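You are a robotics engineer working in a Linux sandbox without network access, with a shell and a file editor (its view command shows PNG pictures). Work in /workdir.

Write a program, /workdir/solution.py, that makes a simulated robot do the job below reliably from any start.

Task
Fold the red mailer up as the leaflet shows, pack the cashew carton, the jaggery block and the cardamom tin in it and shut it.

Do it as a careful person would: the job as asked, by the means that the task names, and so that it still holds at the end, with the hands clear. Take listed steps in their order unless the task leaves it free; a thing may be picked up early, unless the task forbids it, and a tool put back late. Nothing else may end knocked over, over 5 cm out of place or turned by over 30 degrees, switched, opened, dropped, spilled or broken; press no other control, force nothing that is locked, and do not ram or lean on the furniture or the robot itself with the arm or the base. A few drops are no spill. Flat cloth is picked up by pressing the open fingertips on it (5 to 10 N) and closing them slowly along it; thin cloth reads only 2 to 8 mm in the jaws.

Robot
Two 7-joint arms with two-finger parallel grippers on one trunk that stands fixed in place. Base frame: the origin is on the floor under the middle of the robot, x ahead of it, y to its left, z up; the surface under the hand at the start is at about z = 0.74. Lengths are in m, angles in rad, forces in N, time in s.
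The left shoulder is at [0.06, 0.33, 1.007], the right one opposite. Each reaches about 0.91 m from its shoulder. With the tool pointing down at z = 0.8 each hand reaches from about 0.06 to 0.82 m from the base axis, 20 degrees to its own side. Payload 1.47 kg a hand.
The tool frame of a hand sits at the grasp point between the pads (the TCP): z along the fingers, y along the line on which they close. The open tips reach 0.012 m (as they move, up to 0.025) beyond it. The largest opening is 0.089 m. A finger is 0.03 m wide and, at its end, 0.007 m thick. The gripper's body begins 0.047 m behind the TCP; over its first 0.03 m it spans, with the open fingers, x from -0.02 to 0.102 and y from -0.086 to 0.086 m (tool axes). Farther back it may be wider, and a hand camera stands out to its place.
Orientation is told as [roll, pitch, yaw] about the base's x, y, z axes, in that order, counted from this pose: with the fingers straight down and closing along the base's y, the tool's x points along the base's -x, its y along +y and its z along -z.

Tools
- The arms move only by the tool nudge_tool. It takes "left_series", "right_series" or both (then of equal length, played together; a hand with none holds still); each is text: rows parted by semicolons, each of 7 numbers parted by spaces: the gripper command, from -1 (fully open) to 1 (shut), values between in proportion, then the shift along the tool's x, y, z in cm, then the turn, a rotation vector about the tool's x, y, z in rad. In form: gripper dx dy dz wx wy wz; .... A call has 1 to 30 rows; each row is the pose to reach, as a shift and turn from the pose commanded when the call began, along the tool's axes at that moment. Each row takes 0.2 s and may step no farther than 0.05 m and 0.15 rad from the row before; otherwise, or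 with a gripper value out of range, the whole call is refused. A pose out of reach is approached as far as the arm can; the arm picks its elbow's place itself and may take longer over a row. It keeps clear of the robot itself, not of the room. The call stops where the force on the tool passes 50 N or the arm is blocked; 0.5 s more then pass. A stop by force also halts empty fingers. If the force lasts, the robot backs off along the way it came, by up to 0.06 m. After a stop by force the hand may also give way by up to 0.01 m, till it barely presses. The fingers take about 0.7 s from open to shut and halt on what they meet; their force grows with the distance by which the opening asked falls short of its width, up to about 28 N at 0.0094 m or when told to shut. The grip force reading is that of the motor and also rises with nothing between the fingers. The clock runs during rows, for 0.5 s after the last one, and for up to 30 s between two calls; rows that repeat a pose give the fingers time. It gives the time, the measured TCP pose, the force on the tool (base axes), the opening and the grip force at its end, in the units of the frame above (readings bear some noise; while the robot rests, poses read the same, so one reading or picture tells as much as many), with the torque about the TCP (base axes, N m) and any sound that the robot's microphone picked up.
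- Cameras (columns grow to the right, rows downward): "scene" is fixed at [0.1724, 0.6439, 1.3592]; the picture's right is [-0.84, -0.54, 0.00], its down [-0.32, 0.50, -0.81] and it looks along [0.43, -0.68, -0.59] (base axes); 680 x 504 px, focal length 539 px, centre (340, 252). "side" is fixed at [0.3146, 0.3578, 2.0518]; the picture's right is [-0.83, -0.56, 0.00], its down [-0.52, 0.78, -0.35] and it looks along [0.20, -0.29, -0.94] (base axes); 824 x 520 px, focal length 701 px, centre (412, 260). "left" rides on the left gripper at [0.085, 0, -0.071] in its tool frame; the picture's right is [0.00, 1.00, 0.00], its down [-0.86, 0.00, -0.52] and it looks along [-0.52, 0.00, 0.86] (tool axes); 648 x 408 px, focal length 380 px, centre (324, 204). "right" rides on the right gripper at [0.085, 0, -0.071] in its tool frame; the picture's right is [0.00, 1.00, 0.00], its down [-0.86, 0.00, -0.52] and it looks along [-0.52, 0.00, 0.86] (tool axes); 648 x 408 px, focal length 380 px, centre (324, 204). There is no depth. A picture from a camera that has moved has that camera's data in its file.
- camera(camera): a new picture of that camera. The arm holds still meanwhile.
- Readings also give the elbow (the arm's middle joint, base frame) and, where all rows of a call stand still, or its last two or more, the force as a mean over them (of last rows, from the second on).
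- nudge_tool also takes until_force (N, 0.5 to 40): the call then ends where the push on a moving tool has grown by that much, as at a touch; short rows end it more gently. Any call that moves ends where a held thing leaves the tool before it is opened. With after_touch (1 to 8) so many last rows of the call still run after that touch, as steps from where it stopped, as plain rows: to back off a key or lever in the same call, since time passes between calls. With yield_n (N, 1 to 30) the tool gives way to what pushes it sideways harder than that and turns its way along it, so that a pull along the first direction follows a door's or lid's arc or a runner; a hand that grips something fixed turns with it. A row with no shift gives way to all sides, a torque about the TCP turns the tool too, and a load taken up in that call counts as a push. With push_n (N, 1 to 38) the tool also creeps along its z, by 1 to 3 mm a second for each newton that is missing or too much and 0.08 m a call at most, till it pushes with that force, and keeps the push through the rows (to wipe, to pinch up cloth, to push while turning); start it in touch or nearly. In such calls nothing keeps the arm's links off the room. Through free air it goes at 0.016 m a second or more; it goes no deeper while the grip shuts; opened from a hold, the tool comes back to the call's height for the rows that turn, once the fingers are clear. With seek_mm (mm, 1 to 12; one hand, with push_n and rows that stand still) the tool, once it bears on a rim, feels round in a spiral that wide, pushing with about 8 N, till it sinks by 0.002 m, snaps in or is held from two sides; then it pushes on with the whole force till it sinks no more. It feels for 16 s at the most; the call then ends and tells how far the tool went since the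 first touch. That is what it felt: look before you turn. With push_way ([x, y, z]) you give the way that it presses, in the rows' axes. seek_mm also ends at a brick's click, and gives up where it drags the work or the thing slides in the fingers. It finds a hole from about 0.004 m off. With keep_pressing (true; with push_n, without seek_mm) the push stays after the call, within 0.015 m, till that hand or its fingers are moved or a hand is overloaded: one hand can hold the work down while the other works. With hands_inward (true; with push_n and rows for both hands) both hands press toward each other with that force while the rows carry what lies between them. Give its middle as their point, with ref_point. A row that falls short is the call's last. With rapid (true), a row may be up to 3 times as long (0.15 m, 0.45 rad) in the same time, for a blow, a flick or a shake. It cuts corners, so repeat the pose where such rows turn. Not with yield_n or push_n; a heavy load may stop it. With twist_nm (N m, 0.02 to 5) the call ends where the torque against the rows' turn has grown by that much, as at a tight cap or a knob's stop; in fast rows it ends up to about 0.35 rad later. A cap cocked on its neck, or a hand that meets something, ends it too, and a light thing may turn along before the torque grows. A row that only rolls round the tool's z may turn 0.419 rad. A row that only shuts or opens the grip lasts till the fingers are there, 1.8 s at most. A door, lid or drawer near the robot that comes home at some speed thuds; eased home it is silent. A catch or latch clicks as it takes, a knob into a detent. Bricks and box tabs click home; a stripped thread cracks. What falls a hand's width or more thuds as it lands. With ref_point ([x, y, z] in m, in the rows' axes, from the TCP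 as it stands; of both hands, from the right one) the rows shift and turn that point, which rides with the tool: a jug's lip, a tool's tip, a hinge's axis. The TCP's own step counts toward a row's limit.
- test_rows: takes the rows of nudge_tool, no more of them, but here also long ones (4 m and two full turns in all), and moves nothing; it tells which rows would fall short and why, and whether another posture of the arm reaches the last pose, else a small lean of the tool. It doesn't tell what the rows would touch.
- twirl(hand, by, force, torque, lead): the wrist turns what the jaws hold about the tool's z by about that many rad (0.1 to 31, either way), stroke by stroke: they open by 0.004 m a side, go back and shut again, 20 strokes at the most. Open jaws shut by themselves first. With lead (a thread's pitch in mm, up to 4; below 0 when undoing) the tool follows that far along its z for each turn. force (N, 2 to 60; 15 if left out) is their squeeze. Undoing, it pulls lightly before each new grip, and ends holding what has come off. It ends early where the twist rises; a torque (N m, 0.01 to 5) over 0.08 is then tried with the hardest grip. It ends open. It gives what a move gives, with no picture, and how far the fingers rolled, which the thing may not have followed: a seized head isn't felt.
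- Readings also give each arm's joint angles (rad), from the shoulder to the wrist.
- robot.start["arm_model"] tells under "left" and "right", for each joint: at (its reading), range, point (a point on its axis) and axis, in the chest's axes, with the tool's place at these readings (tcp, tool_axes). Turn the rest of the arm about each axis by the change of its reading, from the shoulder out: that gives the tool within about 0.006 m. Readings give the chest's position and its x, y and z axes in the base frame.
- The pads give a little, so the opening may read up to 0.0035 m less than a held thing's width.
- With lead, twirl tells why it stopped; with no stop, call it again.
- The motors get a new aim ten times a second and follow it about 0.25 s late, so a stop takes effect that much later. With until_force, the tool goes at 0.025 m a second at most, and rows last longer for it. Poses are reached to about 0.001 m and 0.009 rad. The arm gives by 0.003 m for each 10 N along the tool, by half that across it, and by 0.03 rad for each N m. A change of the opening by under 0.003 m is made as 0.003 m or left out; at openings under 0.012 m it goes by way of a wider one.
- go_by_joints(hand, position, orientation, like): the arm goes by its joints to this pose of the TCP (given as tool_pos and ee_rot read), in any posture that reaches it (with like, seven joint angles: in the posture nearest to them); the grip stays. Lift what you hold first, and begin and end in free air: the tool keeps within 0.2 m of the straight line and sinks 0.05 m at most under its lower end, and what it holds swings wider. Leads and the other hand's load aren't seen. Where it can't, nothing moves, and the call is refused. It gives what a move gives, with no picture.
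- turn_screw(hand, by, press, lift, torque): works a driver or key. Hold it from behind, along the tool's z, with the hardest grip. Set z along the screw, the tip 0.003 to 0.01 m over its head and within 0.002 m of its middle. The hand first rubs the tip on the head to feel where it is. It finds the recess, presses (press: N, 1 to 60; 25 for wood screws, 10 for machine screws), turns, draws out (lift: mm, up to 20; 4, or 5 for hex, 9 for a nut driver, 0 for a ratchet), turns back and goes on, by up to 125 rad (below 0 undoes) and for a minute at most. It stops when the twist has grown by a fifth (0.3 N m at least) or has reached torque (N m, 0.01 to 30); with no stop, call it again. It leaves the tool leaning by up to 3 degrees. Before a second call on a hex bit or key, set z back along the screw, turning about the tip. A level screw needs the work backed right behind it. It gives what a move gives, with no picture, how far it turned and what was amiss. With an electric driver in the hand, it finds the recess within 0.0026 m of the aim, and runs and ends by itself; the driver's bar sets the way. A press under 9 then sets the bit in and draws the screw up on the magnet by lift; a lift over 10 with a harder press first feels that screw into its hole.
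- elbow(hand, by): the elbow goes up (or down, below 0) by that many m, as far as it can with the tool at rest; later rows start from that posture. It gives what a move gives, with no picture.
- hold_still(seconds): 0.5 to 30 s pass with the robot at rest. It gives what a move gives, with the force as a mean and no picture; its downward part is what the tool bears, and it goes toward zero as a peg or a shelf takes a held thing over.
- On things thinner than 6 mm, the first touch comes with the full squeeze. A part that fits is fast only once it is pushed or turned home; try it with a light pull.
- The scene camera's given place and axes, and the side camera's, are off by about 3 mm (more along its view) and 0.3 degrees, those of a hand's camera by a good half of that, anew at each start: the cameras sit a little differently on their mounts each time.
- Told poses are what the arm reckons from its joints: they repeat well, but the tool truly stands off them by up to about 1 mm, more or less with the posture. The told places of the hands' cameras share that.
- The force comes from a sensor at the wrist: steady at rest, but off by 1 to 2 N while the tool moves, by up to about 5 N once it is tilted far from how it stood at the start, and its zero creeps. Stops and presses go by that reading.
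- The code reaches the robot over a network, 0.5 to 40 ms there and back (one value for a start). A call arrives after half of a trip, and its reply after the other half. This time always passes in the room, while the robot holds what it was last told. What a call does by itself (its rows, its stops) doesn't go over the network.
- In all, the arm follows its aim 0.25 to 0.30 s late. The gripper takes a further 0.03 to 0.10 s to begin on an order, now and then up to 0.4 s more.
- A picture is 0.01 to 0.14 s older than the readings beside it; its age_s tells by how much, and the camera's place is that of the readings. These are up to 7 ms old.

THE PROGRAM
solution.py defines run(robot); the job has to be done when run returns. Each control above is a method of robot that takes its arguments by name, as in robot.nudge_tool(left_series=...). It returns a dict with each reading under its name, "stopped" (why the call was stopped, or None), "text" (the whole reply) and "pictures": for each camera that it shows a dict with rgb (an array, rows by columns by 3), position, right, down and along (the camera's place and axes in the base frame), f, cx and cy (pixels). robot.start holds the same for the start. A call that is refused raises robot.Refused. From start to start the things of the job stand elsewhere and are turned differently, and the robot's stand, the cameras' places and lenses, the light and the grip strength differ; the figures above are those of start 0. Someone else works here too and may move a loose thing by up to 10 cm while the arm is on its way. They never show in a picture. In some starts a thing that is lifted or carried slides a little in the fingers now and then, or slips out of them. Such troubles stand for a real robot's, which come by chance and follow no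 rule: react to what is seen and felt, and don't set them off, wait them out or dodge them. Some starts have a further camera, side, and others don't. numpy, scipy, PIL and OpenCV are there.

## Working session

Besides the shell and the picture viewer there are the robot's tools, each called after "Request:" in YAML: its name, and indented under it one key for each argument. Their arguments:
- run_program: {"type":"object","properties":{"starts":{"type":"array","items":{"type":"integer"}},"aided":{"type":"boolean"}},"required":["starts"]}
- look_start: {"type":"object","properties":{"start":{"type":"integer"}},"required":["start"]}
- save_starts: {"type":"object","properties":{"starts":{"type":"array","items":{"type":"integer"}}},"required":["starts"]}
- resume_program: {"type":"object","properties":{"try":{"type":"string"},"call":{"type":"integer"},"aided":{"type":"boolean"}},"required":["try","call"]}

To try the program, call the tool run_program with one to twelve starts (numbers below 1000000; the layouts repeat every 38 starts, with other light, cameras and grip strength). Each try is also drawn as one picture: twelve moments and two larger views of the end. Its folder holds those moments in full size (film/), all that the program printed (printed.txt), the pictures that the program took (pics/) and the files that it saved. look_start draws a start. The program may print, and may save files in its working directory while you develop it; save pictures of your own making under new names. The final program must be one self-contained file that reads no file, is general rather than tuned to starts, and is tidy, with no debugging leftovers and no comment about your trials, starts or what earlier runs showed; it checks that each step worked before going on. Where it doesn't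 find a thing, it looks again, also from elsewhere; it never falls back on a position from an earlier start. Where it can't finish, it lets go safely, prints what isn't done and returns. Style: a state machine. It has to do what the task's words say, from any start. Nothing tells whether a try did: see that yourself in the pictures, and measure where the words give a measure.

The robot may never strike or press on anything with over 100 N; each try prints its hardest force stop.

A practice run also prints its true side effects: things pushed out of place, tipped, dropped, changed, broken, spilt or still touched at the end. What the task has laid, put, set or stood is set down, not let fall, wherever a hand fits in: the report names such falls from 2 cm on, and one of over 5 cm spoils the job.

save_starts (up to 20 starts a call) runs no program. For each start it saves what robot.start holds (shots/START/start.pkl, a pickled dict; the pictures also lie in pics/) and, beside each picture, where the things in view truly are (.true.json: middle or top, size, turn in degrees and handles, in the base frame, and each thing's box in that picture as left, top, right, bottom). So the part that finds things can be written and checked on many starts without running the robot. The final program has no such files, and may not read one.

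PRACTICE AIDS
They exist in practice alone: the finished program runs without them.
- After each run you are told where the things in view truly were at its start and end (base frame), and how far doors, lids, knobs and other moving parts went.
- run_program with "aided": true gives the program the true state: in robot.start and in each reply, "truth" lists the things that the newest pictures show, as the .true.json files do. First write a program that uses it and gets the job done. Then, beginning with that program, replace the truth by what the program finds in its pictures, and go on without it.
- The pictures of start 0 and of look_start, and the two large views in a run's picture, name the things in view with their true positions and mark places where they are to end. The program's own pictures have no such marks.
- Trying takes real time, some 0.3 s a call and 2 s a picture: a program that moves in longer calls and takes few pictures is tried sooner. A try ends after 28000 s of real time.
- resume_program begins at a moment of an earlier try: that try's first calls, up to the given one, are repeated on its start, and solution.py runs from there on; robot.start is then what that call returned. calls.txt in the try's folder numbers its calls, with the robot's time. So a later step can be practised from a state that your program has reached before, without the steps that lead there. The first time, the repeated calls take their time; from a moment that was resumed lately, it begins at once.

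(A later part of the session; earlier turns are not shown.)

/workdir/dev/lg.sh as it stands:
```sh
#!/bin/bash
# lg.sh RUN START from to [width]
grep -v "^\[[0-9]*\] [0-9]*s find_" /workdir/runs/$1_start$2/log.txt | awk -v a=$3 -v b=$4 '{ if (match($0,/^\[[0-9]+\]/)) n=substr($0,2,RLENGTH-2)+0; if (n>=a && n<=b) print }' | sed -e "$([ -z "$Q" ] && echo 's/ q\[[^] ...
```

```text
truly, at the start (base frame, m): red mailer middle [0.521, 0.172, 0.741], turned -111.0 degrees; cashew carton middle [0.573, -0.214, 0.758], turned 68.0 degrees; red mailer inside top [0.525, 0.171, 0.743], turned -111.0 degrees; jaggery block middle [0.663, -0.245, 0.758], turned 75.0 degrees; cardamom tin middle [0.483, -0.183, 0.758], turned 71.0 degrees; goods board middle [0.573, -0.214, 0.744], turned 71.0 degrees; red mailer right front ear middle [0.394, 0.097, 0.741], turned to -0.0 degrees (shut 90.0, open 0.0); red mailer front wall middle [0.435, 0.206, 0.741], turned to 0.0 degrees (shut 90.0, open 0.0); red mailer right outer wall middle [0.475, 0.054, 0.741], turned to -0.0 degrees (shut 90.0, open 0.0); red mailer right wall top middle [0.462, 0.019, 0.741], turned to 0.0 degrees (shut 90.0, open 0.0); red mailer right inner wall middle [0.448, -0.016, 0.741], turned to 0.0 degrees (shut 90.0, open 0.0); red mailer right back ear middle [0.565, 0.031, 0.741], turned to 0.0 degrees (shut 90.0, open 0.0); red mailer back wall middle [0.608, 0.139, 0.741], turned to -0.0 degrees (shut 90.0, open 0.0); red mailer left front ear middle [0.478, 0.314, 0.741], turned to -0.0 degrees (shut 90.0, open 0.0); red mailer left outer wall middle [0.568, 0.291, 0.741], turned to -0.0 degrees (shut 90.0, open 0.0); red mailer left back ear middle [0.649, 0.247, 0.741], turned to 0.0 degrees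 (shut 90.0, open 0.0)
truly, at the end (base frame, m): red mailer middle [0.555, 0.121, 0.741], turned -87.0 degrees; red mailer left wall top middle [0.549, 0.211, 0.809], turned to 90.7 degrees (shut 90.0, open 0.0); red mailer left lid wing middle [0.551, 0.203, 0.782], turned to 89.1 degrees (shut 90.0, open 0.0); red mailer left outer wall middle [0.549, 0.214, 0.776], turned to 89.6 degrees (shut 90.0, open 0.0); red mailer left inner wall middle [0.549, 0.207, 0.776], turned to 88.7 degrees (shut 90.0, open 0.0); red mailer right wall top middle [0.56, 0.031, 0.81], turned to 85.1 degrees (shut 90.0, open 0.0); red mailer lid middle [0.555, 0.121, 0.807], turned to 91.2 degrees (shut 90.0, open 0.0); red mailer right front ear middle [0.527, 0.029, 0.775], turned to 89.5 degrees (shut 90.0, open 0.0); red mailer right lid wing middle [0.561, 0.039, 0.782], turned to 89.1 degrees (shut 90.0, open 0.0); red mailer right inner wall middle [0.56, 0.035, 0.777], turned to 94.3 degrees (shut 90.0, open 0.0); red mailer right outer wall middle [0.56, 0.028, 0.776], turned to 89.6 degrees (shut 90.0, open 0.0); red mailer tuck flap middle [0.498, 0.118, 0.774], turned to 88.4 degrees (shut 90.0, open 0.0); red mailer front wall middle [0.495, 0.117, 0.775], turned to 89.2 degrees (shut 90.0, open 0.0); red mailer back wall middle [0.613, 0.124, 0.776], turned to 91.1 degrees (shut 90.0, open 0.0); goods board middle [0.573, -0.214, 0.744], turned 71.0 degrees; blue napkin middle [0.742, 0.519, 0.754], its own corners [[0.764, 0.55, 0.741], [0.817, 0.498, 0.742], [0.79, 0.467, 0.749], [0.65, 0.602, 0.741]], 33% lying open
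truly, parts that move: red mailer right front ear turns from 90 (shut) to 0 (open) degrees: -0 at the start, -6.9 to 154.2 on the way, 89.5 at the end; red mailer front wall turns from 90 (shut) to 0 (open) degrees: 0 at the start, 0 to 138.3 on the way, 89.2 at the end; red mailer right outer wall turns from 90 (shut) to 0 (open) degrees: -0 at the start, -0.1 to 90.5 on the way, 89.6 at the end; red mailer right wall top turns from 90 (shut) to 0 (open) degrees: 0 at the start, -2.7 to 89.2 on the way, 85.1 at the end; red mailer right inner wall turns from 90 (shut) to 0 (open) degrees: 0 at the start, 0 to 140.6 on the way, 94.3 at the end; red mailer right back ear turns from 90 (shut) to 0 (open) degrees: 0 at the start, -6.7 to 148.3 on the way, 89.5 at the end; red mailer back wall turns from 90 (shut) to 0 (open) degrees: -0 at the start, -0 to 91.1 on the way, 91.1 at the end; red mailer left front ear turns from 90 (shut) to 0 (open) degrees: -0 at the start, -6.9 to 152.6 on the way, 89.5 at the end
The mailer is folded, packed and shut.
end F=89 B=91 lfe=90 lO=90 lT=91 rfe=90 rbe=90 rO=90 rT=85 rI=94 rW=89 L=91 lbe=90 lI=89 lW=89 K=88

start 280: the program ran to its end; ended at 639 s after 300 calls; force stops 2, the hardest at 59 N; side effects: none; picture: runs/065_start280/film.png
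truly, at the start (base frame, m): red mailer middle [0.511, 0.086, 0.741], turned -98.0 degrees; cashew carton middle [0.608, -0.342, 0.758], turned -81.0 degrees; red mailer inside top [0.515, 0.085, 0.743], turned -98.0 degrees; jaggery block middle [0.515, -0.361, 0.758], turned -74.0 degrees; cardamom tin middle [0.701, -0.322, 0.758], turned -78.0 degrees; red mailer front wall middle [0.419, 0.099, 0.741], turned to 0.0 degrees (shut 90.0, open 0.0); red mailer left front ear middle [0.437, 0.214, 0.741], turned to -0.0 degrees (shut 90.0, open 0.0); red mailer right front ear middle [0.403, -0.016, 0.741], turned to -0.0 degrees (shut 90.0, open 0.0); red mailer left outer wall middle [0.53, 0.212, 0.741], turned to -0.0 degrees (shut 90.0, open 0.0); red mailer right outer wall middle [0.492, -0.04, 0.741], turned to -0.0 degrees (shut 90.0, open 0.0); red mailer back wall middle [0.603, 0.072, 0.741], turned to -0.0 degrees (shut 90.0, open 0.0); red mailer left wall top middle [0.535, 0.249, 0.741], turned to 0.0 degrees (shut 90.0, open 0.0); red mailer right wall top middle [0.487, -0.077, 0.741], turned to 0.0 degrees (shut 90.0, open 0.0); red mailer left back ear middle [0.619, 0.187, 0.741], turned to 0.0 degrees (shut 90.0, open 0.0); red mailer right back ear middle [0.585, -0.043, 0.741], turned to 0.0 degrees (shut 90.0, open 0.0); goods board middle [0.608, -0.342, 0.744], turned -78.0 degrees
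truly, at the end (base frame, m): red mailer middle [0.511, 0.139, 0.741], turned -88.0 degrees; cashew carton middle [0.608, -0.342, 0.758], turned -81.0 degrees; red mailer inside top [0.515, 0.139, 0.743], turned -88.0 degrees; jaggery block middle [0.515, -0.361, 0.758], turned -74.0 degrees; cardamom tin middle [0.701, -0.322, 0.758], turned -78.0 degrees; red mailer right inner wall middle [0.515, 0.005, 0.823], turned to 69.2 degrees (shut 90.0, open 0.0); red mailer right wall top middle [0.515, -0.007, 0.79], turned to 1.5 degrees (shut 90.0, open 0.0); red mailer left inner wall middle [0.504, 0.34, 0.742], turned to -0.0 degrees (shut 90.0, open 0.0); red mailer left lid wing middle [0.601, 0.249, 0.862], turned to -0.1 degrees (shut 90.0, open 0.0); red mailer left wall top middle [0.505, 0.304, 0.742], turned to -0.0 degrees (shut 90.0, open 0.0); red mailer left front ear middle [0.47, 0.228, 0.778], turned to 89.4 degrees (shut 90.0, open 0.0); red mailer right outer wall middle [0.514, 0.021, 0.765], turned to 43.1 degrees (shut 90.0, open 0.0); red mailer left outer wall middle [0.507, 0.266, 0.742], turned to 0.1 degrees (shut 90.0, open 0.0); red mailer left back ear middle [0.55, 0.233, 0.78], turned to 83.2 degrees (shut 90.0, open 0.0); red mailer right front ear middle [0.476, 0.047, 0.778], turned to 88.1 degrees (shut 90.0, open 0.0); red mailer right lid wing middle [0.608, 0.034, 0.862], turned to -0.1 degrees (shut 90.0, open 0.0)
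truly, parts that move: red mailer front wall turns from 90 (shut) to 0 (open) degrees: 0 at the start, 0 to 137.1 on the way, 81.2 at the end; red mailer left front ear turns from 90 (shut) to 0 (open) degrees: -0 at the start, -4.7 to 153.5 on the way, 89.4 at the end; red mailer right front ear turns from 90 (shut) to 0 (open) degrees: -0 at the start, -4.7 to 152.8 on the way, 88.1 at the end; red mailer left outer wall turns from 90 (shut) to 0 (open) degrees: -0 at the start, -0 to 1.1 on the way, 0.1 at the end; red mailer right outer wall turns from 90 (shut) to 0 (open) degrees: -0 at the start, -0 to 80.6 on the way, 43.1 at the end; red mailer back wall turns from 90 (shut) to 0 (open) degrees: -0 at the start, -0 to 91.6 on the way, 74.7 at the end; red mailer left wall top turns from 90 (shut) to 0 (open) degrees: 0 at the start, 0 to 0 on the way, -0 at the end; red mailer right wall top turns from 90 (shut) to 0 (open) degrees: 0 at the start, -2.7 to 11.7 on the way, 1.5 at the end
close_right_wall: the tabs of the right wall did not click home
close_right_wall: stopped in row 8 (right hand): the force on the tool passed its limit at 56 N (the readings are from after the stop); the commanded pose is now the measured one
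close_right_wall: stopped in row 8 (right hand): the force on the tool passed its limit at 59 N (the readings are from after the stop); the commanded pose is now the measured one
Not done: the mailer is not folded up, packed or shut
end F=80 B=75 lfe=89 lbe=83 lO=0 lT=-0 lI=-0 rfe=88 rT=2 rI=69 rO=43 rbe=84 rW=-0 L=-2 lW=-0 K=-0

start 321: the program ran to its end; ended at 384 s after 242 calls; force stops 1, the hardest at 50 N; side effects: none; picture: runs/065_start321/film.png
truly, at the start (base frame, m): red mailer middle [0.52, 0.193, 0.741], turned -111.0 degrees; cashew carton middle [0.608, -0.226, 0.758], turned -97.0 degrees; red mailer inside top [0.523, 0.192, 0.743], turned -111.0 degrees; jaggery block middle [0.513, -0.219, 0.758], turned -90.0 degrees; cardamom tin middle [0.703, -0.234, 0.758], turned -94.0 degrees; red mailer right front ear middle [0.393, 0.117, 0.741], turned to -0.0 degrees (shut 90.0, open 0.0); red mailer right outer wall middle [0.474, 0.074, 0.741], turned to -0.0 degrees (shut 90.0, open 0.0); red mailer front wall middle [0.433, 0.226, 0.741], turned to 0.0 degrees (shut 90.0, open 0.0); red mailer right wall top middle [0.461, 0.039, 0.741], turned to 0.0 degrees (shut 90.0, open 0.0); red mailer right inner wall middle [0.448, 0.005, 0.741], turned to 0.0 degrees (shut 90.0, open 0.0); red mailer right back ear middle [0.564, 0.052, 0.741], turned to 0.0 degrees (shut 90.0, open 0.0); red mailer back wall middle [0.607, 0.16, 0.741], turned to -0.0 degrees (shut 90.0, open 0.0); red mailer left front ear middle [0.475, 0.334, 0.741], turned to -0.0 degrees (shut 90.0, open 0.0); red mailer left outer wall middle [0.565, 0.312, 0.741], turned to -0.0 degrees (shut 90.0, open 0.0); goods board middle [0.608, -0.226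, 0.744], turned -94.0 degrees; red mailer right lid wing middle [0.654, 0.027, 0.741], turned to 0.0 degrees (shut 90.0, open 0.0)
truly, at the end (base frame, m): red mailer middle [0.523, 0.189, 0.741], turned -112.0 degrees; cashew carton middle [0.608, -0.226, 0.758], turned -97.0 degrees; red mailer inside top [0.527, 0.187, 0.743], turned -112.0 degrees; jaggery block middle [0.513, -0.219, 0.758], turned -90.0 degrees; cardamom tin middle [0.703, -0.234, 0.758], turned -94.0 degrees; red mailer right inner wall middle [0.448, 0.002, 0.742], turned to -0.0 degrees (shut 90.0, open 0.0); red mailer left inner wall middle [0.599, 0.376, 0.742], turned to 0.0 degrees (shut 90.0, open 0.0); red mailer left front ear middle [0.503, 0.323, 0.773], turned to -1.1 degrees (shut 90.0, open 0.0); red mailer right front ear middle [0.416, 0.107, 0.773], turned to -1.1 degrees (shut 90.0, open 0.0); red mailer right wall top middle [0.462, 0.036, 0.742], turned to -0.0 degrees (shut 90.0, open 0.0); red mailer left wall top middle [0.585, 0.342, 0.742], turned to 0.0 degrees (shut 90.0, open 0.0); red mailer left outer wall middle [0.571, 0.307, 0.741], turned to -0.0 degrees (shut 90.0, open 0.0); red mailer right outer wall middle [0.476, 0.071, 0.742], turned to 0.0 degrees (shut 90.0, open 0.0); red mailer left back ear middle [0.652, 0.262, 0.742], turned to 0.1 degrees (shut 90.0, open 0.0); red mailer right back ear middle [0.565, 0.047, 0.742], turned to 0.0 degrees (shut 90.0, open 0.0); red mailer front wall middle [0.459, 0.215, 0.774], turned to 72.6 degrees (shut 90.0, open 0.0)
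truly, parts that move: red mailer right front ear turns from 90 (shut) to 0 (open) degrees: -0 at the start, -2.2 to -0 on the way, -1.1 at the end; red mailer right outer wall turns from 90 (shut) to 0 (open) degrees: -0 at the start, -0 to -0 on the way, 0 at the end; red mailer front wall turns from 90 (shut) to 0 (open) degrees: 0 at the start, 0 to 135.9 on the way, 72.6 at the end; red mailer right wall top turns from 90 (shut) to 0 (open) degrees: 0 at the start, 0 to 0 on the way, -0 at the end; red mailer right inner wall turns from 90 (shut) to 0 (open) degrees: 0 at the start, 0 to 0 on the way, -0 at the end; red mailer right back ear turns from 90 (shut) to 0 (open) degrees: 0 at the start, 0 to 0 on the way, 0 at the end; red mailer back wall turns from 90 (shut) to 0 (open) degrees: -0 at the start, -0 to -0 on the way, 0 at the end; red mailer left front ear turns from 90 (shut) to 0 (open) degrees: -0 at the start, -2.2 to -0 on the way, -1.1 at the end
raise_front: the edge keeps slipping off the fingers
raise_front: the edge keeps slipping off the fingers
raise_front: stopped in row 4 (left hand): the force on the tool passed its limit at 50 N (the readings are from after the stop); the commanded pose is now the measured one
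raise_front: 32 is not a number from 0.5 to 30
Not done: the mailer is not folded up, packed or shut
end F=73 B=1 lfe=-1 lO=-0 lT=0 rfe=-1 rbe=0 rO=0 rT=-0 rI=-0 rW=0 L=0 lbe=0 lI=0

start 360: the program ran to its end; ended at 747 s after 399 calls; force stops 0; side effects: none; picture: runs/065_start360/film.png
truly, at the start (base frame, m): red mailer middle [0.506, 0.081, 0.741], turned -89.0 degrees; cashew carton middle [0.507, -0.341, 0.758], turned -28.0 degrees; red mailer inside top [0.51, 0.081, 0.743], turned -89.0 degrees; jaggery block middle [0.466, -0.427, 0.758], turned -21.0 degrees; cardamom tin middle [0.548, -0.255, 0.758], turned -25.0 degrees; goods board middle [0.507, -0.341, 0.744], turned -25.0 degrees; red mailer front wall middle [0.413, 0.079, 0.741], turned to 0.0 degrees (shut 90.0, open 0.0); red mailer right front ear middle [0.417, -0.037, 0.741], turned to -0.0 degrees (shut 90.0, open 0.0); red mailer right outer wall middle [0.509, -0.046, 0.741], turned to -0.0 degrees (shut 90.0, open 0.0); red mailer right wall top middle [0.51, -0.084, 0.741], turned to 0.0 degrees (shut 90.0, open 0.0); red mailer back wall middle [0.599, 0.083, 0.741], turned to -0.0 degrees (shut 90.0, open 0.0); red mailer right back ear middle [0.6, -0.033, 0.741], turned to 0.0 degrees (shut 90.0, open 0.0); red mailer right inner wall middle [0.511, -0.12, 0.741], turned to 0.0 degrees (shut 90.0, open 0.0); red mailer left front ear middle [0.411, 0.195, 0.741], turned to -0.0 degrees (shut 90.0, open 0.0); red mailer left outer wall middle [0.503, 0.209, 0.741], turned to -0.0 degrees (shut 90.0, open 0.0); red mailer left back ear middle [0.595, 0.2, 0.741], turned to 0.0 degrees (shut 90.0, open 0.0)
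truly, at the end (base frame, m): red mailer left wall top middle [0.557, 0.169, 0.81], turned to 88.7 degrees (shut 90.0, open 0.0); red mailer left lid wing middle [0.559, 0.161, 0.782], turned to 89.1 degrees (shut 90.0, open 0.0); red mailer left outer wall middle [0.557, 0.172, 0.776], turned to 89.6 degrees (shut 90.0, open 0.0); red mailer left inner wall middle [0.558, 0.165, 0.776], turned to 90.7 degrees (shut 90.0, open 0.0); red mailer right wall top middle [0.571, -0.011, 0.81], turned to 83.2 degrees (shut 90.0, open 0.0); red mailer lid middle [0.564, 0.079, 0.807], turned to 91.2 degrees (shut 90.0, open 0.0); red mailer right front ear middle [0.538, -0.013, 0.775], turned to 89.5 degrees (shut 90.0, open 0.0); red mailer right lid wing middle [0.571, -0.003, 0.782], turned to 89.1 degrees (shut 90.0, open 0.0); red mailer tuck flap middle [0.508, 0.075, 0.774], turned to 88.4 degrees (shut 90.0, open 0.0); red mailer front wall middle [0.505, 0.075, 0.775], turned to 89.2 degrees (shut 90.0, open 0.0); red mailer right inner wall middle [0.57, -0.007, 0.777], turned to 96.1 degrees (shut 90.0, open 0.0); red mailer right outer wall middle [0.571, -0.014, 0.776], turned to 89.6 degrees (shut 90.0, open 0.0); red mailer back wall middle [0.622, 0.084, 0.776], turned to 91.1 degrees (shut 90.0, open 0.0); blue napkin middle [0.742, 0.469, 0.754], its own corners [[0.764, 0.5, 0.741], [0.817, 0.448, 0.742], [0.79, 0.417, 0.749], [0.65, 0.552, 0.741]], 33% lying open; goods board middle [0.507, -0.341, 0.744], turned -25.0 degrees
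truly, parts that move: red mailer front wall turns from 90 (shut) to 0 (open) degrees: 0 at the start, 0 to 138.3 on the way, 89.2 at the end; red mailer right front ear turns from 90 (shut) to 0 (open) degrees: -0 at the start, -6.9 to 153 on the way, 89.5 at the end; red mailer right outer wall turns from 90 (shut) to 0 (open) degrees: -0 at the start, -0.1 to 90.5 on the way, 89.6 at the end; red mailer right wall top turns from 90 (shut) to 0 (open) degrees: 0 at the start, -2.5 to 87.6 on the way, 83.2 at the end; red mailer back wall turns from 90 (shut) to 0 (open) degrees: -0 at the start, -0 to 91.1 on the way, 91.1 at the end; red mailer right back ear turns from 90 (shut) to 0 (open) degrees: 0 at the start, -6.7 to 148.5 on the way, 89.5 at the end; red mailer right inner wall turns from 90 (shut) to 0 (open) degrees: 0 at the start, 0 to 140.8 on the way, 96.1 at the end; red mailer left front ear turns from 90 (shut) to 0 (open) degrees: -0 at the start, -6.9 to 152.9 on the way, 89.5 at the end
The mailer is folded, packed and shut.
end F=89 B=91 lfe=90 lbe=90 lO=90 lT=89 lI=91 rfe=90 rT=83 rI=96 rO=90 L=91 rbe=90 rW=89 lW=89 K=88

start 401: the program ran to its end; ended at 764 s after 411 calls; force stops 0; side effects: none; picture: runs/065_start401/film.png
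truly, at the start (base frame, m): red mailer middle [0.498, 0.155, 0.741], turned -61.0 degrees; cashew carton middle [0.504, -0.258, 0.758], turned 32.0 degrees; red mailer inside top [0.501, 0.157, 0.743], turned -61.0 degrees; jaggery block middle [0.558, -0.336, 0.758], turned 39.0 degrees; cardamom tin middle [0.45, -0.18, 0.758], turned 35.0 degrees; goods board middle [0.504, -0.258, 0.744], turned 35.0 degrees; red mailer right outer wall middle [0.56, 0.043, 0.741], turned to -0.0 degrees (shut 90.0, open 0.0); red mailer front wall middle [0.417, 0.11, 0.741], turned to 0.0 degrees (shut 90.0, open 0.0); red mailer right front ear middle [0.474, 0.009, 0.741], turned to -0.0 degrees (shut 90.0, open 0.0); red mailer right wall top middle [0.578, 0.011, 0.741], turned to 0.0 degrees (shut 90.0, open 0.0); red mailer back wall middle [0.579, 0.2, 0.741], turned to -0.0 degrees (shut 90.0, open 0.0); red mailer right back ear middle [0.634, 0.098, 0.741], turned to 0.0 degrees (shut 90.0, open 0.0); red mailer right inner wall middle [0.596, -0.021, 0.741], turned to 0.0 degrees (shut 90.0, open 0.0); red mailer left outer wall middle [0.436, 0.266, 0.741], turned to -0.0 degrees (shut 90.0, open 0.0); red mailer left front ear middle [0.361, 0.212, 0.741], turned to -0.0 degrees (shut 90.0, open 0.0); red mailer left back ear middle [0.521, 0.301, 0.741], turned to 0.0 degrees (shut 90.0, open 0.0)
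truly, at the end (base frame, m): red mailer middle [0.55, 0.131, 0.741], turned -87.0 degrees; red mailer left wall top middle [0.546, 0.221, 0.81], turned to 86.5 degrees (shut 90.0, open 0.0); red mailer left lid wing middle [0.547, 0.213, 0.782], turned to 89.1 degrees (shut 90.0, open 0.0); red mailer left outer wall middle [0.546, 0.224, 0.776], turned to 89.6 degrees (shut 90.0, open 0.0); red mailer left inner wall middle [0.546, 0.217, 0.776], turned to 92.9 degrees (shut 90.0, open 0.0); red mailer right wall top middle [0.555, 0.041, 0.81], turned to 83.7 degrees (shut 90.0, open 0.0); red mailer lid middle [0.551, 0.131, 0.807], turned to 91.2 degrees (shut 90.0, open 0.0); red mailer right front ear middle [0.522, 0.039, 0.775], turned to 89.5 degrees (shut 90.0, open 0.0); red mailer right lid wing middle [0.556, 0.048, 0.782], turned to 89.1 degrees (shut 90.0, open 0.0); red mailer right inner wall middle [0.555, 0.044, 0.777], turned to 95.7 degrees (shut 90.0, open 0.0); red mailer right outer wall middle [0.555, 0.037, 0.776], turned to 89.6 degrees (shut 90.0, open 0.0); red mailer back wall middle [0.609, 0.134, 0.776], turned to 91.1 degrees (shut 90.0, open 0.0); red mailer tuck flap middle [0.494, 0.128, 0.774], turned to 88.4 degrees (shut 90.0, open 0.0); red mailer front wall middle [0.491, 0.128, 0.775], turned to 89.2 degrees (shut 90.0, open 0.0); goods board middle [0.504, -0.258, 0.744], turned 35.0 degrees; blue napkin middle [0.692, 0.569, 0.754], its own corners [[0.714, 0.6, 0.741], [0.767, 0.548, 0.742], [0.74, 0.517, 0.749], [0.6, 0.652, 0.741]], 33% lying open
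truly, parts that move: red mailer right outer wall turns from 90 (shut) to 0 (open) degrees: -0 at the start, -0 to 90.4 on the way, 89.6 at the end; red mailer front wall turns from 90 (shut) to 0 (open) degrees: 0 at the start, 0 to 138.3 on the way, 89.2 at the end; red mailer right front ear turns from 90 (shut) to 0 (open) degrees: -0 at the start, -6.9 to 153.4 on the way, 89.5 at the end; red mailer right wall top turns from 90 (shut) to 0 (open) degrees: 0 at the start, -2.7 to 88.6 on the way, 83.7 at the end; red mailer back wall turns from 90 (shut) to 0 (open) degrees: -0 at the start, -0 to 91.1 on the way, 91.1 at the end; red mailer right back ear turns from 90 (shut) to 0 (open) degrees: 0 at the start, -1.2 to 148.4 on the way, 89.5 at the end; red mailer right inner wall turns from 90 (shut) to 0 (open) degrees: 0 at the start, 0 to 134.9 on the way, 95.7 at the end; red mailer left outer wall turns from 90 (shut) to 0 (open) degrees: -0 at the start, -0 to 90.5 on the way, 89.6 at the end
The mailer is folded, packed and shut.
end F=89 B=91 lfe=90 lbe=90 lO=90 lT=86 lI=93 rfe=90 rT=84 rI=96 rO=90 lW=89 L=91 rbe=90 K=88 rW=89

start 440: the program ran to its end; ended at 731 s after 395 calls; force stops 0; side effects: none; picture: runs/065_start440/film.png
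truly, at the start (base frame, m): red mailer middle [0.461, 0.23, 0.741], turned -60.0 degrees; cashew carton middle [0.586, -0.196, 0.758], turned -105.0 degrees; red mailer inside top [0.465, 0.232, 0.743], turned -60.0 degrees; jaggery block middle [0.493, -0.177, 0.758], turned -98.0 degrees; cardamom tin middle [0.679, -0.215, 0.758], turned -102.0 degrees; red mailer front wall middle [0.381, 0.183, 0.741], turned to 0.0 degrees (shut 90.0, open 0.0); red mailer right front ear middle [0.441, 0.084, 0.741], turned to -0.0 degrees (shut 90.0, open 0.0); red mailer right outer wall middle [0.526, 0.12, 0.741], turned to -0.0 degrees (shut 90.0, open 0.0); red mailer right wall top middle [0.545, 0.088, 0.741], turned to 0.0 degrees (shut 90.0, open 0.0); goods board middle [0.586, -0.196, 0.744], turned -102.0 degrees; red mailer back wall middle [0.542, 0.277, 0.741], turned to -0.0 degrees (shut 90.0, open 0.0); red mailer right inner wall middle [0.563, 0.056, 0.741], turned to 0.0 degrees (shut 90.0, open 0.0); red mailer right back ear middle [0.599, 0.176, 0.741], turned to 0.0 degrees (shut 90.0, open 0.0); red mailer left front ear middle [0.324, 0.284, 0.741], turned to -0.0 degrees (shut 90.0, open 0.0); red mailer left outer wall middle [0.397, 0.34, 0.741], turned to -0.0 degrees (shut 90.0, open 0.0); red mailer left wall top middle [0.378, 0.373, 0.741], turned to 0.0 degrees (shut 90.0, open 0.0)
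truly, at the end (base frame, m): red mailer middle [0.546, 0.128, 0.741], turned -87.0 degrees; red mailer left wall top middle [0.541, 0.218, 0.81], turned to 85.1 degrees (shut 90.0, open 0.0); red mailer left lid wing middle [0.543, 0.21, 0.782], turned to 89.1 degrees (shut 90.0, open 0.0); red mailer left outer wall middle [0.541, 0.221, 0.776], turned to 89.6 degrees (shut 90.0, open 0.0); red mailer left inner wall middle [0.541, 0.214, 0.777], turned to 94.3 degrees (shut 90.0, open 0.0); red mailer right wall top middle [0.55, 0.038, 0.81], turned to 83.0 degrees (shut 90.0, open 0.0); red mailer lid middle [0.546, 0.128, 0.807], turned to 91.2 degrees (shut 90.0, open 0.0); red mailer right front ear middle [0.517, 0.036, 0.775], turned to 89.5 degrees (shut 90.0, open 0.0); red mailer right lid wing middle [0.551, 0.046, 0.782], turned to 89.1 degrees (shut 90.0, open 0.0); red mailer right inner wall middle [0.55, 0.042, 0.777], turned to 96.3 degrees (shut 90.0, open 0.0); red mailer right outer wall middle [0.55, 0.035, 0.776], turned to 89.6 degrees (shut 90.0, open 0.0); red mailer back wall middle [0.604, 0.131, 0.776], turned to 91.1 degrees (shut 90.0, open 0.0); red mailer tuck flap middle [0.489, 0.125, 0.774], turned to 88.4 degrees (shut 90.0, open 0.0); red mailer front wall middle [0.486, 0.125, 0.775], turned to 89.2 degrees (shut 90.0, open 0.0); goods board middle [0.586, -0.196, 0.744], turned -102.0 degrees; blue napkin middle [0.692, 0.619, 0.754], its own corners [[0.714, 0.65, 0.741], [0.767, 0.598, 0.742], [0.74, 0.567, 0.749], [0.6, 0.702, 0.741]], 33% lying open
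truly, parts that move: red mailer front wall turns from 90 (shut) to 0 (open) degrees: 0 at the start, 0 to 136.9 on the way, 89.2 at the end; red mailer right front ear turns from 90 (shut) to 0 (open) degrees: -0 at the start, -4.3 to 152.8 on the way, 89.5 at the end; red mailer right outer wall turns from 90 (shut) to 0 (open) degrees: -0 at the start, -0 to 90.4 on the way, 89.6 at the end; red mailer right wall top turns from 90 (shut) to 0 (open) degrees: 0 at the start, -2.6 to 87.3 on the way, 83 at the end; red mailer back wall turns from 90 (shut) to 0 (open) degrees: -0 at the start, -0 to 91.1 on the way, 91.1 at the end; red mailer right inner wall turns from 90 (shut) to 0 (open) degrees: 0 at the start, 0 to 140.6 on the way, 96.3 at the end; red mailer right back ear turns from 90 (shut) to 0 (open) degrees: 0 at the start, 0 to 146.2 on the way, 89.5 at the end; red mailer left front ear turns from 90 (shut) to 0 (open) degrees: -0 at the start, -4.3 to 153.1 on the way, 89.5 at the end
The mailer is folded, packed and shut.
end F=89 B=91 lfe=90 lbe=90 lO=90 lT=85 lI=94 rfe=90 rO=90 rT=83 L=91 lW=89 rbe=90 K=88 rI=96 rW=89
```

```bash
cd /workdir && dev/lg.sh 065 321 7 62 170 | grep -v "views<views" | cut -c1-170; echo ...; grep -n "^## " runs/065_start321/log.txt | cut -c1-100
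```

```text
[7] 34s raise_front l[-28.3 -152.4 153.4][157 0 0] F[-0.1 -0.2 -0.7] w12.5 r[203.1 42.2 157.][118 19 0] F[0.5 -0.5 0.3] w27.1 m[-2 0 0]
[8] 36s raise_front l[-26.9 -156.1 129.8][180 0 0] F[-0.1 -0.2 0.1] w0.0 r[111.4 52.9 98.3][180 28 0] F[0.1 0.9 0.] w0.0 m[-2 0 0]
  look8 s284 at[-194 519 -21] d[-2.4 -1. 0.2] F1 B1 L-1 e[-0.2 -0.8 0.2]
[13] 43s raise_front r[59.9 22.3 35.6][180 28 0] F[-0.1 -0.3 -0.2] w0.0 m[0 1 0]
[14] 44s hold_down<raise_front r[60.2 21.7 9.9][180 28 0] F[-0.1 -0.4 0.2] w0.0 m[0 1 0]
[15] 45s touch<hold_down r[59.7 22.5 4.9][180 28 0] F[0.2 -0. 1.2] w0.0 TOUCH m[0 1 0]
[16] 47s push<hold_down r[59.7 22.5 3.4][180 30 -1] F[5.2 -3. 37.] w0.0 m[0 1 0]
  look16 s306 at[-193 519 -21] d[ 0.1 -0. -0. ] F1 B1 L-1 e[ 0.2 -1.2 -0.1]
[21] 53s stroke<pry l[-26.6 -151.4 15.][180 0 0] F[0. -0.2 -0.2] w0.0 m[0 1 0]
[22] 54s stroke<pry l[-26.7 -151.1 4.5][180 0 0] F[-0.1 -0.4 -0.3] w0.0 m[0 1 0]
[23] 55s touch<stroke l[-26.3 -151.5 -4.4][180 0 0] F[0.1 0.1 -0.2] w0.0 m[0 1 0]
[24] 56s stroke<pry l[-27.2 -147.3 -4.9][180 0 0] F[-0. -0.1 0.] w0.0 m[0 1 0]
[25] 58s push<stroke l[-27.6 -144.7 -5.7][180 0 1] F[-0.6 -13.9 5.9] w0.0 m[0 1 0]
[26] 61s push<stroke l[-26.8 -51.1 46.9][180 0 0] F[-0.2 -0.2 -0.3] w0.0 m[0 2 0]
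[27] 63s leave<pry l[-26.9 -98.8 46.9][180 0 0] F[-0.4 -0.1 -0.4] w0.0 m[0 2 0]
[28] 64s stroke<pry l[-27.1 -148.8 14.5][180 0 0] F[0.1 0.2 -0.5] w0.0 m[0 2 0]
[29] 65s stroke<pry l[-27.4 -149.5 4.8][180 0 0] F[-0.1 -0.1 -0.3] w0.0 m[0 2 0]
[30] 66s touch<stroke l[-27.3 -148.9 -4.8][180 0 0] F[-0.1 -0.1 -0.2] w0.0 m[0 2 0]
[31] 67s stroke<pry l[-27. -144.9 -4.2][180 0 0] F[-0.1 0. -0.4] w0.0 m[0 2 0]
[32] 69s push<stroke l[-28.1 -144.7 -5.3][180 0 1] F[-1.4 -13.5 5.9] w0.0 m[0 2 0]
[33] 72s push<stroke l[-26.7 -63.7 42.8][180 0 0] F[-0. -0.1 -0.5] w0.0 m[-1 3 0]
[34] 73s leave<pry l[-26.8 -111.6 42.9][180 0 0] F[0.3 -0.1 -0.5] w0.0 m[-1 3 0]
[35] 74s stroke<pry l[-27.1 -150.1 14.9][180 0 0] F[-0.1 -0.2 -0.1] w0.0 m[-1 3 0]
[36] 75s stroke<pry l[-27. -149.6 4.8][180 0 0] F[-0.6 -0.2 0.] w0.0 m[-1 3 0]
[37] 76s touch<stroke l[-27.4 -150.2 -5.5][180 0 0] F[-0.1 0. -0.2] w0.0 m[-1 3 0]
[38] 77s stroke<pry l[-26.4 -146. -5.][180 0 0] F[-0.4 -0. -0.4] w0.0 m[-1 3 0]
[39] 79s push<stroke l[-27.9 -144.7 -6.2][180 0 1] F[-1.2 -13.1 5.6] w0.0 m[-1 3 0]
[40] 82s push<stroke l[-26.8 -62.8 41.7][180 0 0] F[-0.2 0.1 -0.2] w0.0 m[-1 3 -1]
[41] 83s leave<pry l[-27.7 -110.2 42.2][180 0 0] F[0.2 -0.1 -0.1] w0.0 m[-1 3 -1]
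[42] 84s stroke<pry l[-26.7 -150.1 15.1][180 0 0] F[-0.2 0.2 -0.2] w0.0 m[-1 4 -1]
[43] 85s stroke<pry l[-26.7 -150.1 5.][180 0 0] F[-0.5 0.2 -0.2] w0.0 m[-1 4 -1]
[44] 87s touch<stroke l[-26.6 -150.3 -5.2][180 0 0] F[-0.6 0.2 0.] w0.0 m[-1 4 -1]
[45] 87s stroke<pry l[-26. -146.3 -5.][180 0 0] F[-0.4 -0.1 -0.5] w0.0 m[-1 4 -1]
[46] 89s push<stroke l[-27.2 -144.9 -6.1][180 0 1] F[-1.8 -12.8 5.3] w0.0 m[-1 4 -1]
[47] 92s push<stroke l[-26.1 -59.7 41.9][180 0 0] F[0.3 0.2 -0.8] w0.0 m[-1 4 -1]
[48] 93s leave<pry l[-26.6 -107.9 41.9][180 0 0] F[0.1 -0. -0.2] w0.0 m[-1 4 -1]
[49] 94s stroke<pry l[-27.6 -149.2 14.8][180 0 0] F[-0.3 -0.1 -0.1] w0.0 m[-1 4 -1]
[50] 95s stroke<pry l[-27.5 -149.6 4.9][180 0 0] F[-0.3 0.1 -0.3] w0.0 m[-1 4 -1]
[51] 96s touch<stroke l[-27. -149.5 -4.5][180 0 0] F[-0.2 -0. -0.2] w0.0 m[-1 4 -1]
[52] 97s stroke<pry l[-27.6 -145.6 -4.1][180 0 0] F[-0. -0.3 -0.5] w0.0 m[-1 4 -1]
[53] 99s push<stroke l[-27.7 -144.6 -5.6][180 0 1] F[-1.2 -13.6 5.7] w0.0 m[-1 4 -1]
[54] 102s push<stroke l[-26.7 -61.5 42.2][180 0 0] F[-0.4 0. -0.4] w0.0 m[-1 5 -1]
[55] 103s leave<pry l[-26.2 -109.5 42.][180 0 0] F[-0.1 -0.1 -0.6] w0.0 m[-1 5 -1]
## raise_front: the edge keeps slipping off the fingers
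[56] 105s release<let_go l[-27.2 -110. 88.2][180 0 0] F[-0.1 -0.1 -0.3] w19.9 m[-1 5 -1]
[57] 106s let_go l[-26.4 -109.8 150.2][180 0 0] F[-0. -0.3 -0.5] w19.9 m[-1 5 -1]
[58] 108s let_go l[224.9 -39.8 150.][180 0 0] F[-0.2 -0.2 -0.4] w19.9 m[-1 5 -1]
[59] 110s let_up<let_go r[62.1 21.6 7.9][180 31 -1] F[0.2 -0.2 0.4] w0.0 m[0 4 -1]
[60] 112s release<let_go r[83.8 20.5 46.5][180 31 -1] F[0.1 0.1 0.3] w19.9 m[1 4 -1]
[61] 114s let_go r[83.9 20.1 149.8][180 31 -1] F[0.1 0. 0.2] w19.9 m[1 4 -1]
[62] 115s let_go r[223.6 -39.6 149.3][180 31 -1] F[-0. -0.2 0.4] w19.9 m[1 4 -1]
...
1:## >> survey [0] 0s
12:## >> raise_front [6] 3s
64:## raise_front: the edge keeps slipping off the fingers
80:## >> raise_front [69] 122s
131:## raise_front: the edge keeps slipping off the fingers
147:## >> raise_front [131] 215s
197:## raise_front: stopped in row 4 (left hand): the force on the tool passed its limit at 50 N (th
213:## >> raise_front [192] 305s
252:## raise_front: 32 is not a number from 0.5 to 30
266:## Not done: the mailer is not folded up, packed or shut
267:## end F=73 B=1 lfe=-1 lO=-0 lT=0 rfe=-1 rbe=0 rO=0 rT=-0 rI=-0 rW=0 L=0 lbe=0 lI=0
```

```bash
cd /workdir && grep "^## " runs/065_start280/log.txt | cut -c1-80; n=$(grep "^## >> close_right_wall" runs/065_start280/log.txt | head -1 | sed 's/.*\[\([0-9]*\)\].*/\1/'); dev/lg.sh 065 280 $((n-6)) $((n+24)) 190 | grep -v "views<views"
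```

```text
## >> survey [0] 0s
## >> raise_front [6] 8s
## >> square_up [38] 88s
## >> raise_back [44] 106s
## >> fold_left_ears [102] 210s
## >> fold_right_ears [124] 259s
## >> raise_right_wall [144] 301s
## >> close_right_wall [170] 347s
## close_right_wall: the tabs of the right wall did not click home
## >> close_right_wall [245] 508s
## close_right_wall: stopped in row 8 (right hand): the force on the tool passed
## >> close_right_wall [273] 574s
## close_right_wall: stopped in row 8 (right hand): the force on the tool passed
## Not done: the mailer is not folded up, packed or shut
## end F=80 B=75 lfe=89 lbe=83 lO=0 lT=-0 lI=-0 rfe=88 rT=2 rI=69 rO=43 rbe=84 r
[164] 344s let_up<raise_right_wall l[24.9 -4.5 22.3][270 22 -1] F[0.1 0.1 -0.3] w29.5 LEFTTOOL m[-1 1 0]
[165] 344s let_up<raise_right_wall l[25.8 -4.4 23.9][270 22 -1] F[0.2 -0.2 0.1] w29.5 m[-1 1 0]
[166] 347s raise_right_wall l[-0.7 -10. 169.3][270 10 0] F[0.1 0.3 0.3] w0.0 m[-1 1 0] rT=1 rO=36
  look166 s279 at[-111 511 1] d[-0.5 0.3 -0.1] F75 B73 L15/18 e[ 0.2 -0.3 -0.1]
## >> close_right_wall [170] 347s
[171] 352s park<close_right_wall r[223.4 -41. 149.9][0 0 0] F[0.1 -0.1 0.4] w0.0
[172] 353s park<close_right_wall r[223.1 -40.2 149.6][15 0 0] F[-0.3 -0.3 0.5] w65.3
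[173] 355s close_right_wall l[89.5 -0.3 94.][270 0 0] F[0.4 0.1 0.3] w72.0
[174] 356s close_right_wall l[89.9 0.1 76.8][270 0 0] F[0. 0. 0.5] w72.0
[175] 357s touch<close_right_wall l[90.1 0.8 69.9][270 0 0] F[0.5 -0.3 1.3] w72.0 TOUCH
[176] 358s draw<close_right_wall l[89.7 -0.2 70.][270 0 0] F[0.3 0.1 0.5] w72.0
[177] 360s push<draw l[89.7 1.9 67.6][270 0 0] F[1.1 0.4 7.] w73.2 F=78 L=15
[178] 361s draw<close_right_wall l[88.9 2.3 63.1][270 0 -1] F[-0.1 0.1 7.5] w46.7 F=88 B=82 L=4
[179] 363s push<draw l[88.9 2.4 63.4][270 0 0] F[0.5 -0.5 7.8] w46.7
[180] 367s roll_wall<close_right_wall r[77.4 13.5 62.5][0 0 -20] F[0.8 -0.6 1.] w70.0 rI=70 rO=76
[181] 371s draw<roll_wall l[88.8 2.6 59.9][270 0 -1] F[0.5 -0.9 10.6] w25.5 F=85 B=88 rI=67 rbe=88
[182] 372s push<draw l[88.8 2.3 60.][270 0 -1] F[0.2 -0.9 9.6] w25.3
[183] 375s roll_wall<close_right_wall r[79.6 14.1 28.4][1 -1 -20] F[3.8 -0.6 8.9] w70.5 rI=100
[184] 376s roll_wall<close_right_wall r[80.1 14. 28.1][1 -1 -20] F[6.2 -2.4 16.1] w70.5
[185] 378s roll_wall<close_right_wall r[84. 13.7 26.4][1 -1 -20] F[4.4 0. 12.7] w70.5 rI=104 rO=73
[186] 379s roll_wall<close_right_wall r[89.9 13.8 24.2][1 -1 -19] F[3.1 0.4 8.5] w70.5 rI=109 rO=68
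[187] 380s roll_wall<close_right_wall r[90.2 13.8 24.1][1 -1 -19] F[3.3 0.4 8.7] w70.5
[188] 382s press<press_tabs r[94.9 13.7 21.1][0 -1 -19] F[10. 0.3 20.] w70.7 rI=115 rO=63
[189] 384s press<press_tabs r[95.2 13.9 20.3][0 -1 -19] F[10. 1.4 25.1] w71.2 rT=-2
[190] 385s press<press_tabs r[94.2 17.2 22.3][1 0 -23] F[10.5 1.1 31.5] w71.5 rI=118
[191] 388s press<press_tabs r[93.6 10.3 17.5][0 0 -16] F[11.6 0.2 36.6] w72.5 rfe=91
[192] 390s press<press_tabs r[93.2 17. 21.6][1 0 -23] F[7.5 3.1 33.2] w72.7 rfe=93
[193] 393s press<press_tabs r[93. 9.9 16.9][0 0 -15] F[9.7 0.6 41.3] w73.5
[194] 396s press<press_tabs r[93.1 13.1 18.6][0 0 -19] F[8.4 3. 34.5] w74.0 rfe=96
```

```bash
cd /workdir && for d in runs/054_* runs/060_* runs/065_*; do echo -n "$(basename $d) "; grep -m1 "roll_wall<close_right_wall" $d/log.txt | sed -e 's/roll_wall<close_right_wall//' | cut -c1-170; done; echo; dev/lg.sh 065 280 150 163 190 | grep -v "views<views"; grep -h "touch<stroke" runs/06[05]_*/log.txt | sed -e 's/.*stroke [lr]\[[^ ]* [^ ]* \([^]]*\)\].*\(TOUCH\).*/\1/' -e 's/.*stroke.*/none/' | sort -n | uniq -c | tr '\n' ';' | tr -s ' '; ls runs/065_start280/film
```

```text
054_start1 [193] 411s  r[79.3 13.3 61.9][0 0 -20] F[-0.5 -0.7 1.8] w69.3 q[0.6 0.9 0.5 1.3 -0.8 0.9 -1.8] m[1 -1 0] rbe=90 rO=90 rT=11 rI=103
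054_start15 [179] 388s  r[78.4 14.5 62.2][0 0 -20] F[1. -0.6 2.4] w69.2 q[0.1 0.6 0.7 1.9 -1. 0.7 -1.7] m[0 0 0] rbe=90 rO=90 rT=11 rI=101
054_start19 [179] 380s  r[79.2 13.7 63.2][0 0 -20] F[-0.5 -0.4 0.9] w69.9 q[0. 0.6 0.7 2. -1. 0.7 -1.7] m[0 -2 0] rO=90 rT=11 rI=101 rbe=90
054_start2 [180] 383s  r[78.4 13.7 63.5][0 0 -20] F[0.1 -0. 2.] w69.1 q[0.2 0.6 0.7 1.9 -1. 0.7 -1.7] m[1 -1 0] rbe=90 rO=90 rT=11 rI=100
054_start20 [181] 382s  r[78.4 13.8 63.1][0 0 -20] F[0.3 0.5 0.8] w69.2 q[0.2 0.7 0.7 1.8 -1. 0.8 -1.7] m[0 -1 0] rbe=90 rO=90 rT=11 rI=101
054_start30 [179] 387s  r[77.4 12.5 62.5][0 0 -20] F[-0.1 -0.1 0.6] w70.0 q[0.5 0.9 0.6 1.4 -0.9 1. -1.7] m[0 -2 0] rbe=90 rO=90 rT=11 rI=101
060_start13 [179] 375s  r[79.2 13.5 63.8][0 0 -20] F[-0.8 -0.1 1.9] w70.0 q[0.1 0.8 0.9 1.7 -1.1 0.9 -1.7] m[0 -1 0] rO=90 rT=11 rbe=90 rI=100
060_start16 [186] 379s  r[79.6 13.1 63.3][0 0 -20] F[0.1 -0.6 0.5] w69.3 q[0.2 0.7 0.7 1.8 -1. 0.8 -1.7] m[0 0 0] rO=88 rT=11 rI=100 rbe=89
060_start24 [193] 398s  r[79.8 14.4 62.9][0 0 -20] F[0.2 0.7 1.1] w69.9 q[0.2 0.8 0.8 1.7 -1.1 0.9 -1.6] m[0 -1 0] rbe=89 rO=87 rT=9 rI=104
060_start3 [202] 406s  r[78.7 13.3 61.5][0 0 -20] F[0.2 0.2 1.7] w69.2 q[0.5 0.7 0.5 1.6 -0.8 0.8 -1.8] m[0 0 0] rbe=90 rO=90 rT=11 rI=101
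060_start32 [193] 388s  r[78. 11.7 62.5][0 0 -20] F[0.3 0.1 1.5] w69.1 q[0.2 0.6 0.7 1.8 -1. 0.8 -1.7] m[0 0 0] rO=90 rT=11 rI=100 rbe=90
060_start34 [180] 365s  r[77.7 12.7 61.9][0 0 -20] F[0.4 0.9 1.6] w70.0 q[0.2 0.6 0.7 1.9 -1. 0.8 -1.7] m[0 -1 0] rO=90 rbe=90 rT=11 rI=101
060_start4 [186] 377s  r[78.1 12.7 62.3][-1 0 -20] F[-0.2 -0.6 1.6] w70.0 q[0.5 0.9 0.6 1.3 -0.9 1. -1.8] m[0 -1 0] rO=90 rT=11 rbe=90 rI=101
060_start7 [186] 376s  r[78.2 13.9 62.1][0 0 -20] F[-0.8 0.6 1.4] w69.3 q[-1.6 -0.5 2.4 2.1 0.2 0.4 -2.5] m[0 -1 0] rO=90 rT=11 rI=101 rbe=90
065_start122 [179] 380s  r[79.7 13.1 63.7][0 0 -20] F[-0.3 0.4 1.3] w69.6 q[0.3 0.9 0.8 1.5 -1.1 1. -1.7] m[0 -1 0] rO=90 rT=11 rbe=90 rI=100
065_start162 [194] 397s  r[78.6 14.7 63.8][0 0 -20] F[1.6 0.1 1.8] w69.1 q[-1.6 -0.5 2.4 2.1 0.2 0.4 -2.5] m[0 0 0] rbe=90 rI=98 rO=90 rT=11
065_start201 [179] 382s  r[77.8 14.2 63.4][0 0 -20] F[0.8 0.9 1.1] w69.1 q[0.4 0.8 0.6 1.6 -1. 0.9 -1.7] m[0 -1 0] rbe=90 rO=90 rT=11 rI=100
065_start240 [179] 368s  r[79.3 13.4 62.5][0 0 -20] F[0.7 1.1 2.5] w69.2 q[0.2 0.7 0.7 1.8 -1. 0.8 -1.7] m[1 0 0] rbe=90 rO=90 rT=11 rI=100
065_start280 [180] 367s  r[77.4 13.5 62.5][0 0 -20] F[0.8 -0.6 1.] w70.0 q[0.1 0.6 0.7 2. -1. 0.7 -1.7] m[0 0 0] rI=70 rO=76
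065_start321 065_start360 [185] 389s  r[78.7 13.5 63.3][0 0 -20] F[0.7 -0. 1.4] w69.2 q[0.1 0.5 0.7 2. -1. 0.7 -1.7] m[1 -1 0] rT=11 rI=101 rO=90 rbe=90
065_start401 [194] 403s  r[79.5 14.1 62.7][0 0 -20] F[0.8 0.7 1.6] w69.2 q[0.2 0.7 0.7 1.8 -1. 0.8 -1.7] m[-1 0 0] rT=11 rI=101 rO=90 rbe=90
065_start43 [179] 371s  r[80.1 13.7 62.9][0 0 -20] F[-0.7 0. 1.3] w69.2 q[-0.1 0.6 0.9 2. -1.1 0.8 -1.7] m[1 -1 0] rbe=89 rO=87 rT=9 rI=105
065_start440 [180] 369s  r[78.7 13.4 63.8][0 0 -20] F[0.7 0.7 1.5] w70.0 q[0.3 0.6 0.7 1.8 -1. 0.8 -1.6] m[0 1 0] rO=87 rT=9 rbe=89 rI=102
065_start82 [186] 375s  r[79.1 13.8 63.1][0 0 -20] F[-0.2 0.6 1.4] w69.9 q[-0.1 0.6 0.9 2. -1.1 0.8 -1.6] m[0 -1 0] rbe=90 rO=90 rT=11 rI=101

[150] 317s touch<stroke r[257.8 -0.4 0.4][90 0 0] F[-0.3 -0.3 0.9] w0.0 TOUCH m[0 1 0]
[151] 318s stroke<pry r[253.7 0.2 0.1][90 0 0] F[-0. -0.4 1.5] w0.0 m[0 1 0]
[152] 319s push<stroke r[248.5 0.4 0.6][91 -1 0] F[12.9 -1.4 4.2] w0.0 m[0 1 0]
[153] 323s push<stroke r[224. 0.3 53.6][90 0 0] F[7.2 -2.9 7.3] w0.0 m[0 1 0] rT=12 rI=40
[154] 325s raise_strip<raise_right_wall r[154. 0.9 60.5][89 1 -1] F[-5.9 -2.9 15.4] w0.0 m[0 1 0] rT=-0 rI=116
[155] 326s raise_strip<raise_right_wall r[239.6 -0.4 84.7][90 0 0] F[-0.6 -0.2 0.7] w0.0 m[0 2 0] rI=56
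[156] 329s raise_strip<raise_right_wall r[191.7 -8.2 85.2][0 0 0] F[-0.8 -0.4 0.7] w84.5 m[0 1 0]
[157] 332s raise_strip<raise_right_wall r[167.7 -8.5 29.6][0 0 0] F[-1.6 0.8 0.9] w3.2 m[0 1 0] rT=4 rI=83 rO=2
[158] 335s raise_strip<raise_right_wall r[105.3 -8.9 99.8][0 0 -4] F[1.8 0.4 2.] w2.7 m[0 1 0] rT=-3 rI=13 rO=81
[159] 337s raise_strip<raise_right_wall r[189.1 -60.8 169.3][0 0 0] F[-0.2 -0.2 0.6] w0.0 m[0 2 0] rI=49
  look159 s239 at[-110 510 1] d[0.3 0.8 0.1] F75 B73 L16 rO36/81 rI50 e[ 0.6 -0.7 0.2]
 2 -0.9; 1 -0.8; 3 -0.7; 8 -0.6; 8 -0.5; 6 -0.4; 6 -0.3; 6 -0.2; 14 -0.1; 11 0.; 17 none; 15 0.1; 8 0.2; 3 0.3; 1 0.4; 1 0.5; 1 0.6; 2 1.; 1 1.1;00_0s.png
01_49s.png
02_80s.png
03_116s.png
04_150s.png
05_210s.png
06_251s.png
07_335s.png
08_432s.png
09_539s.png
10_574s.png
11_639s.png
```

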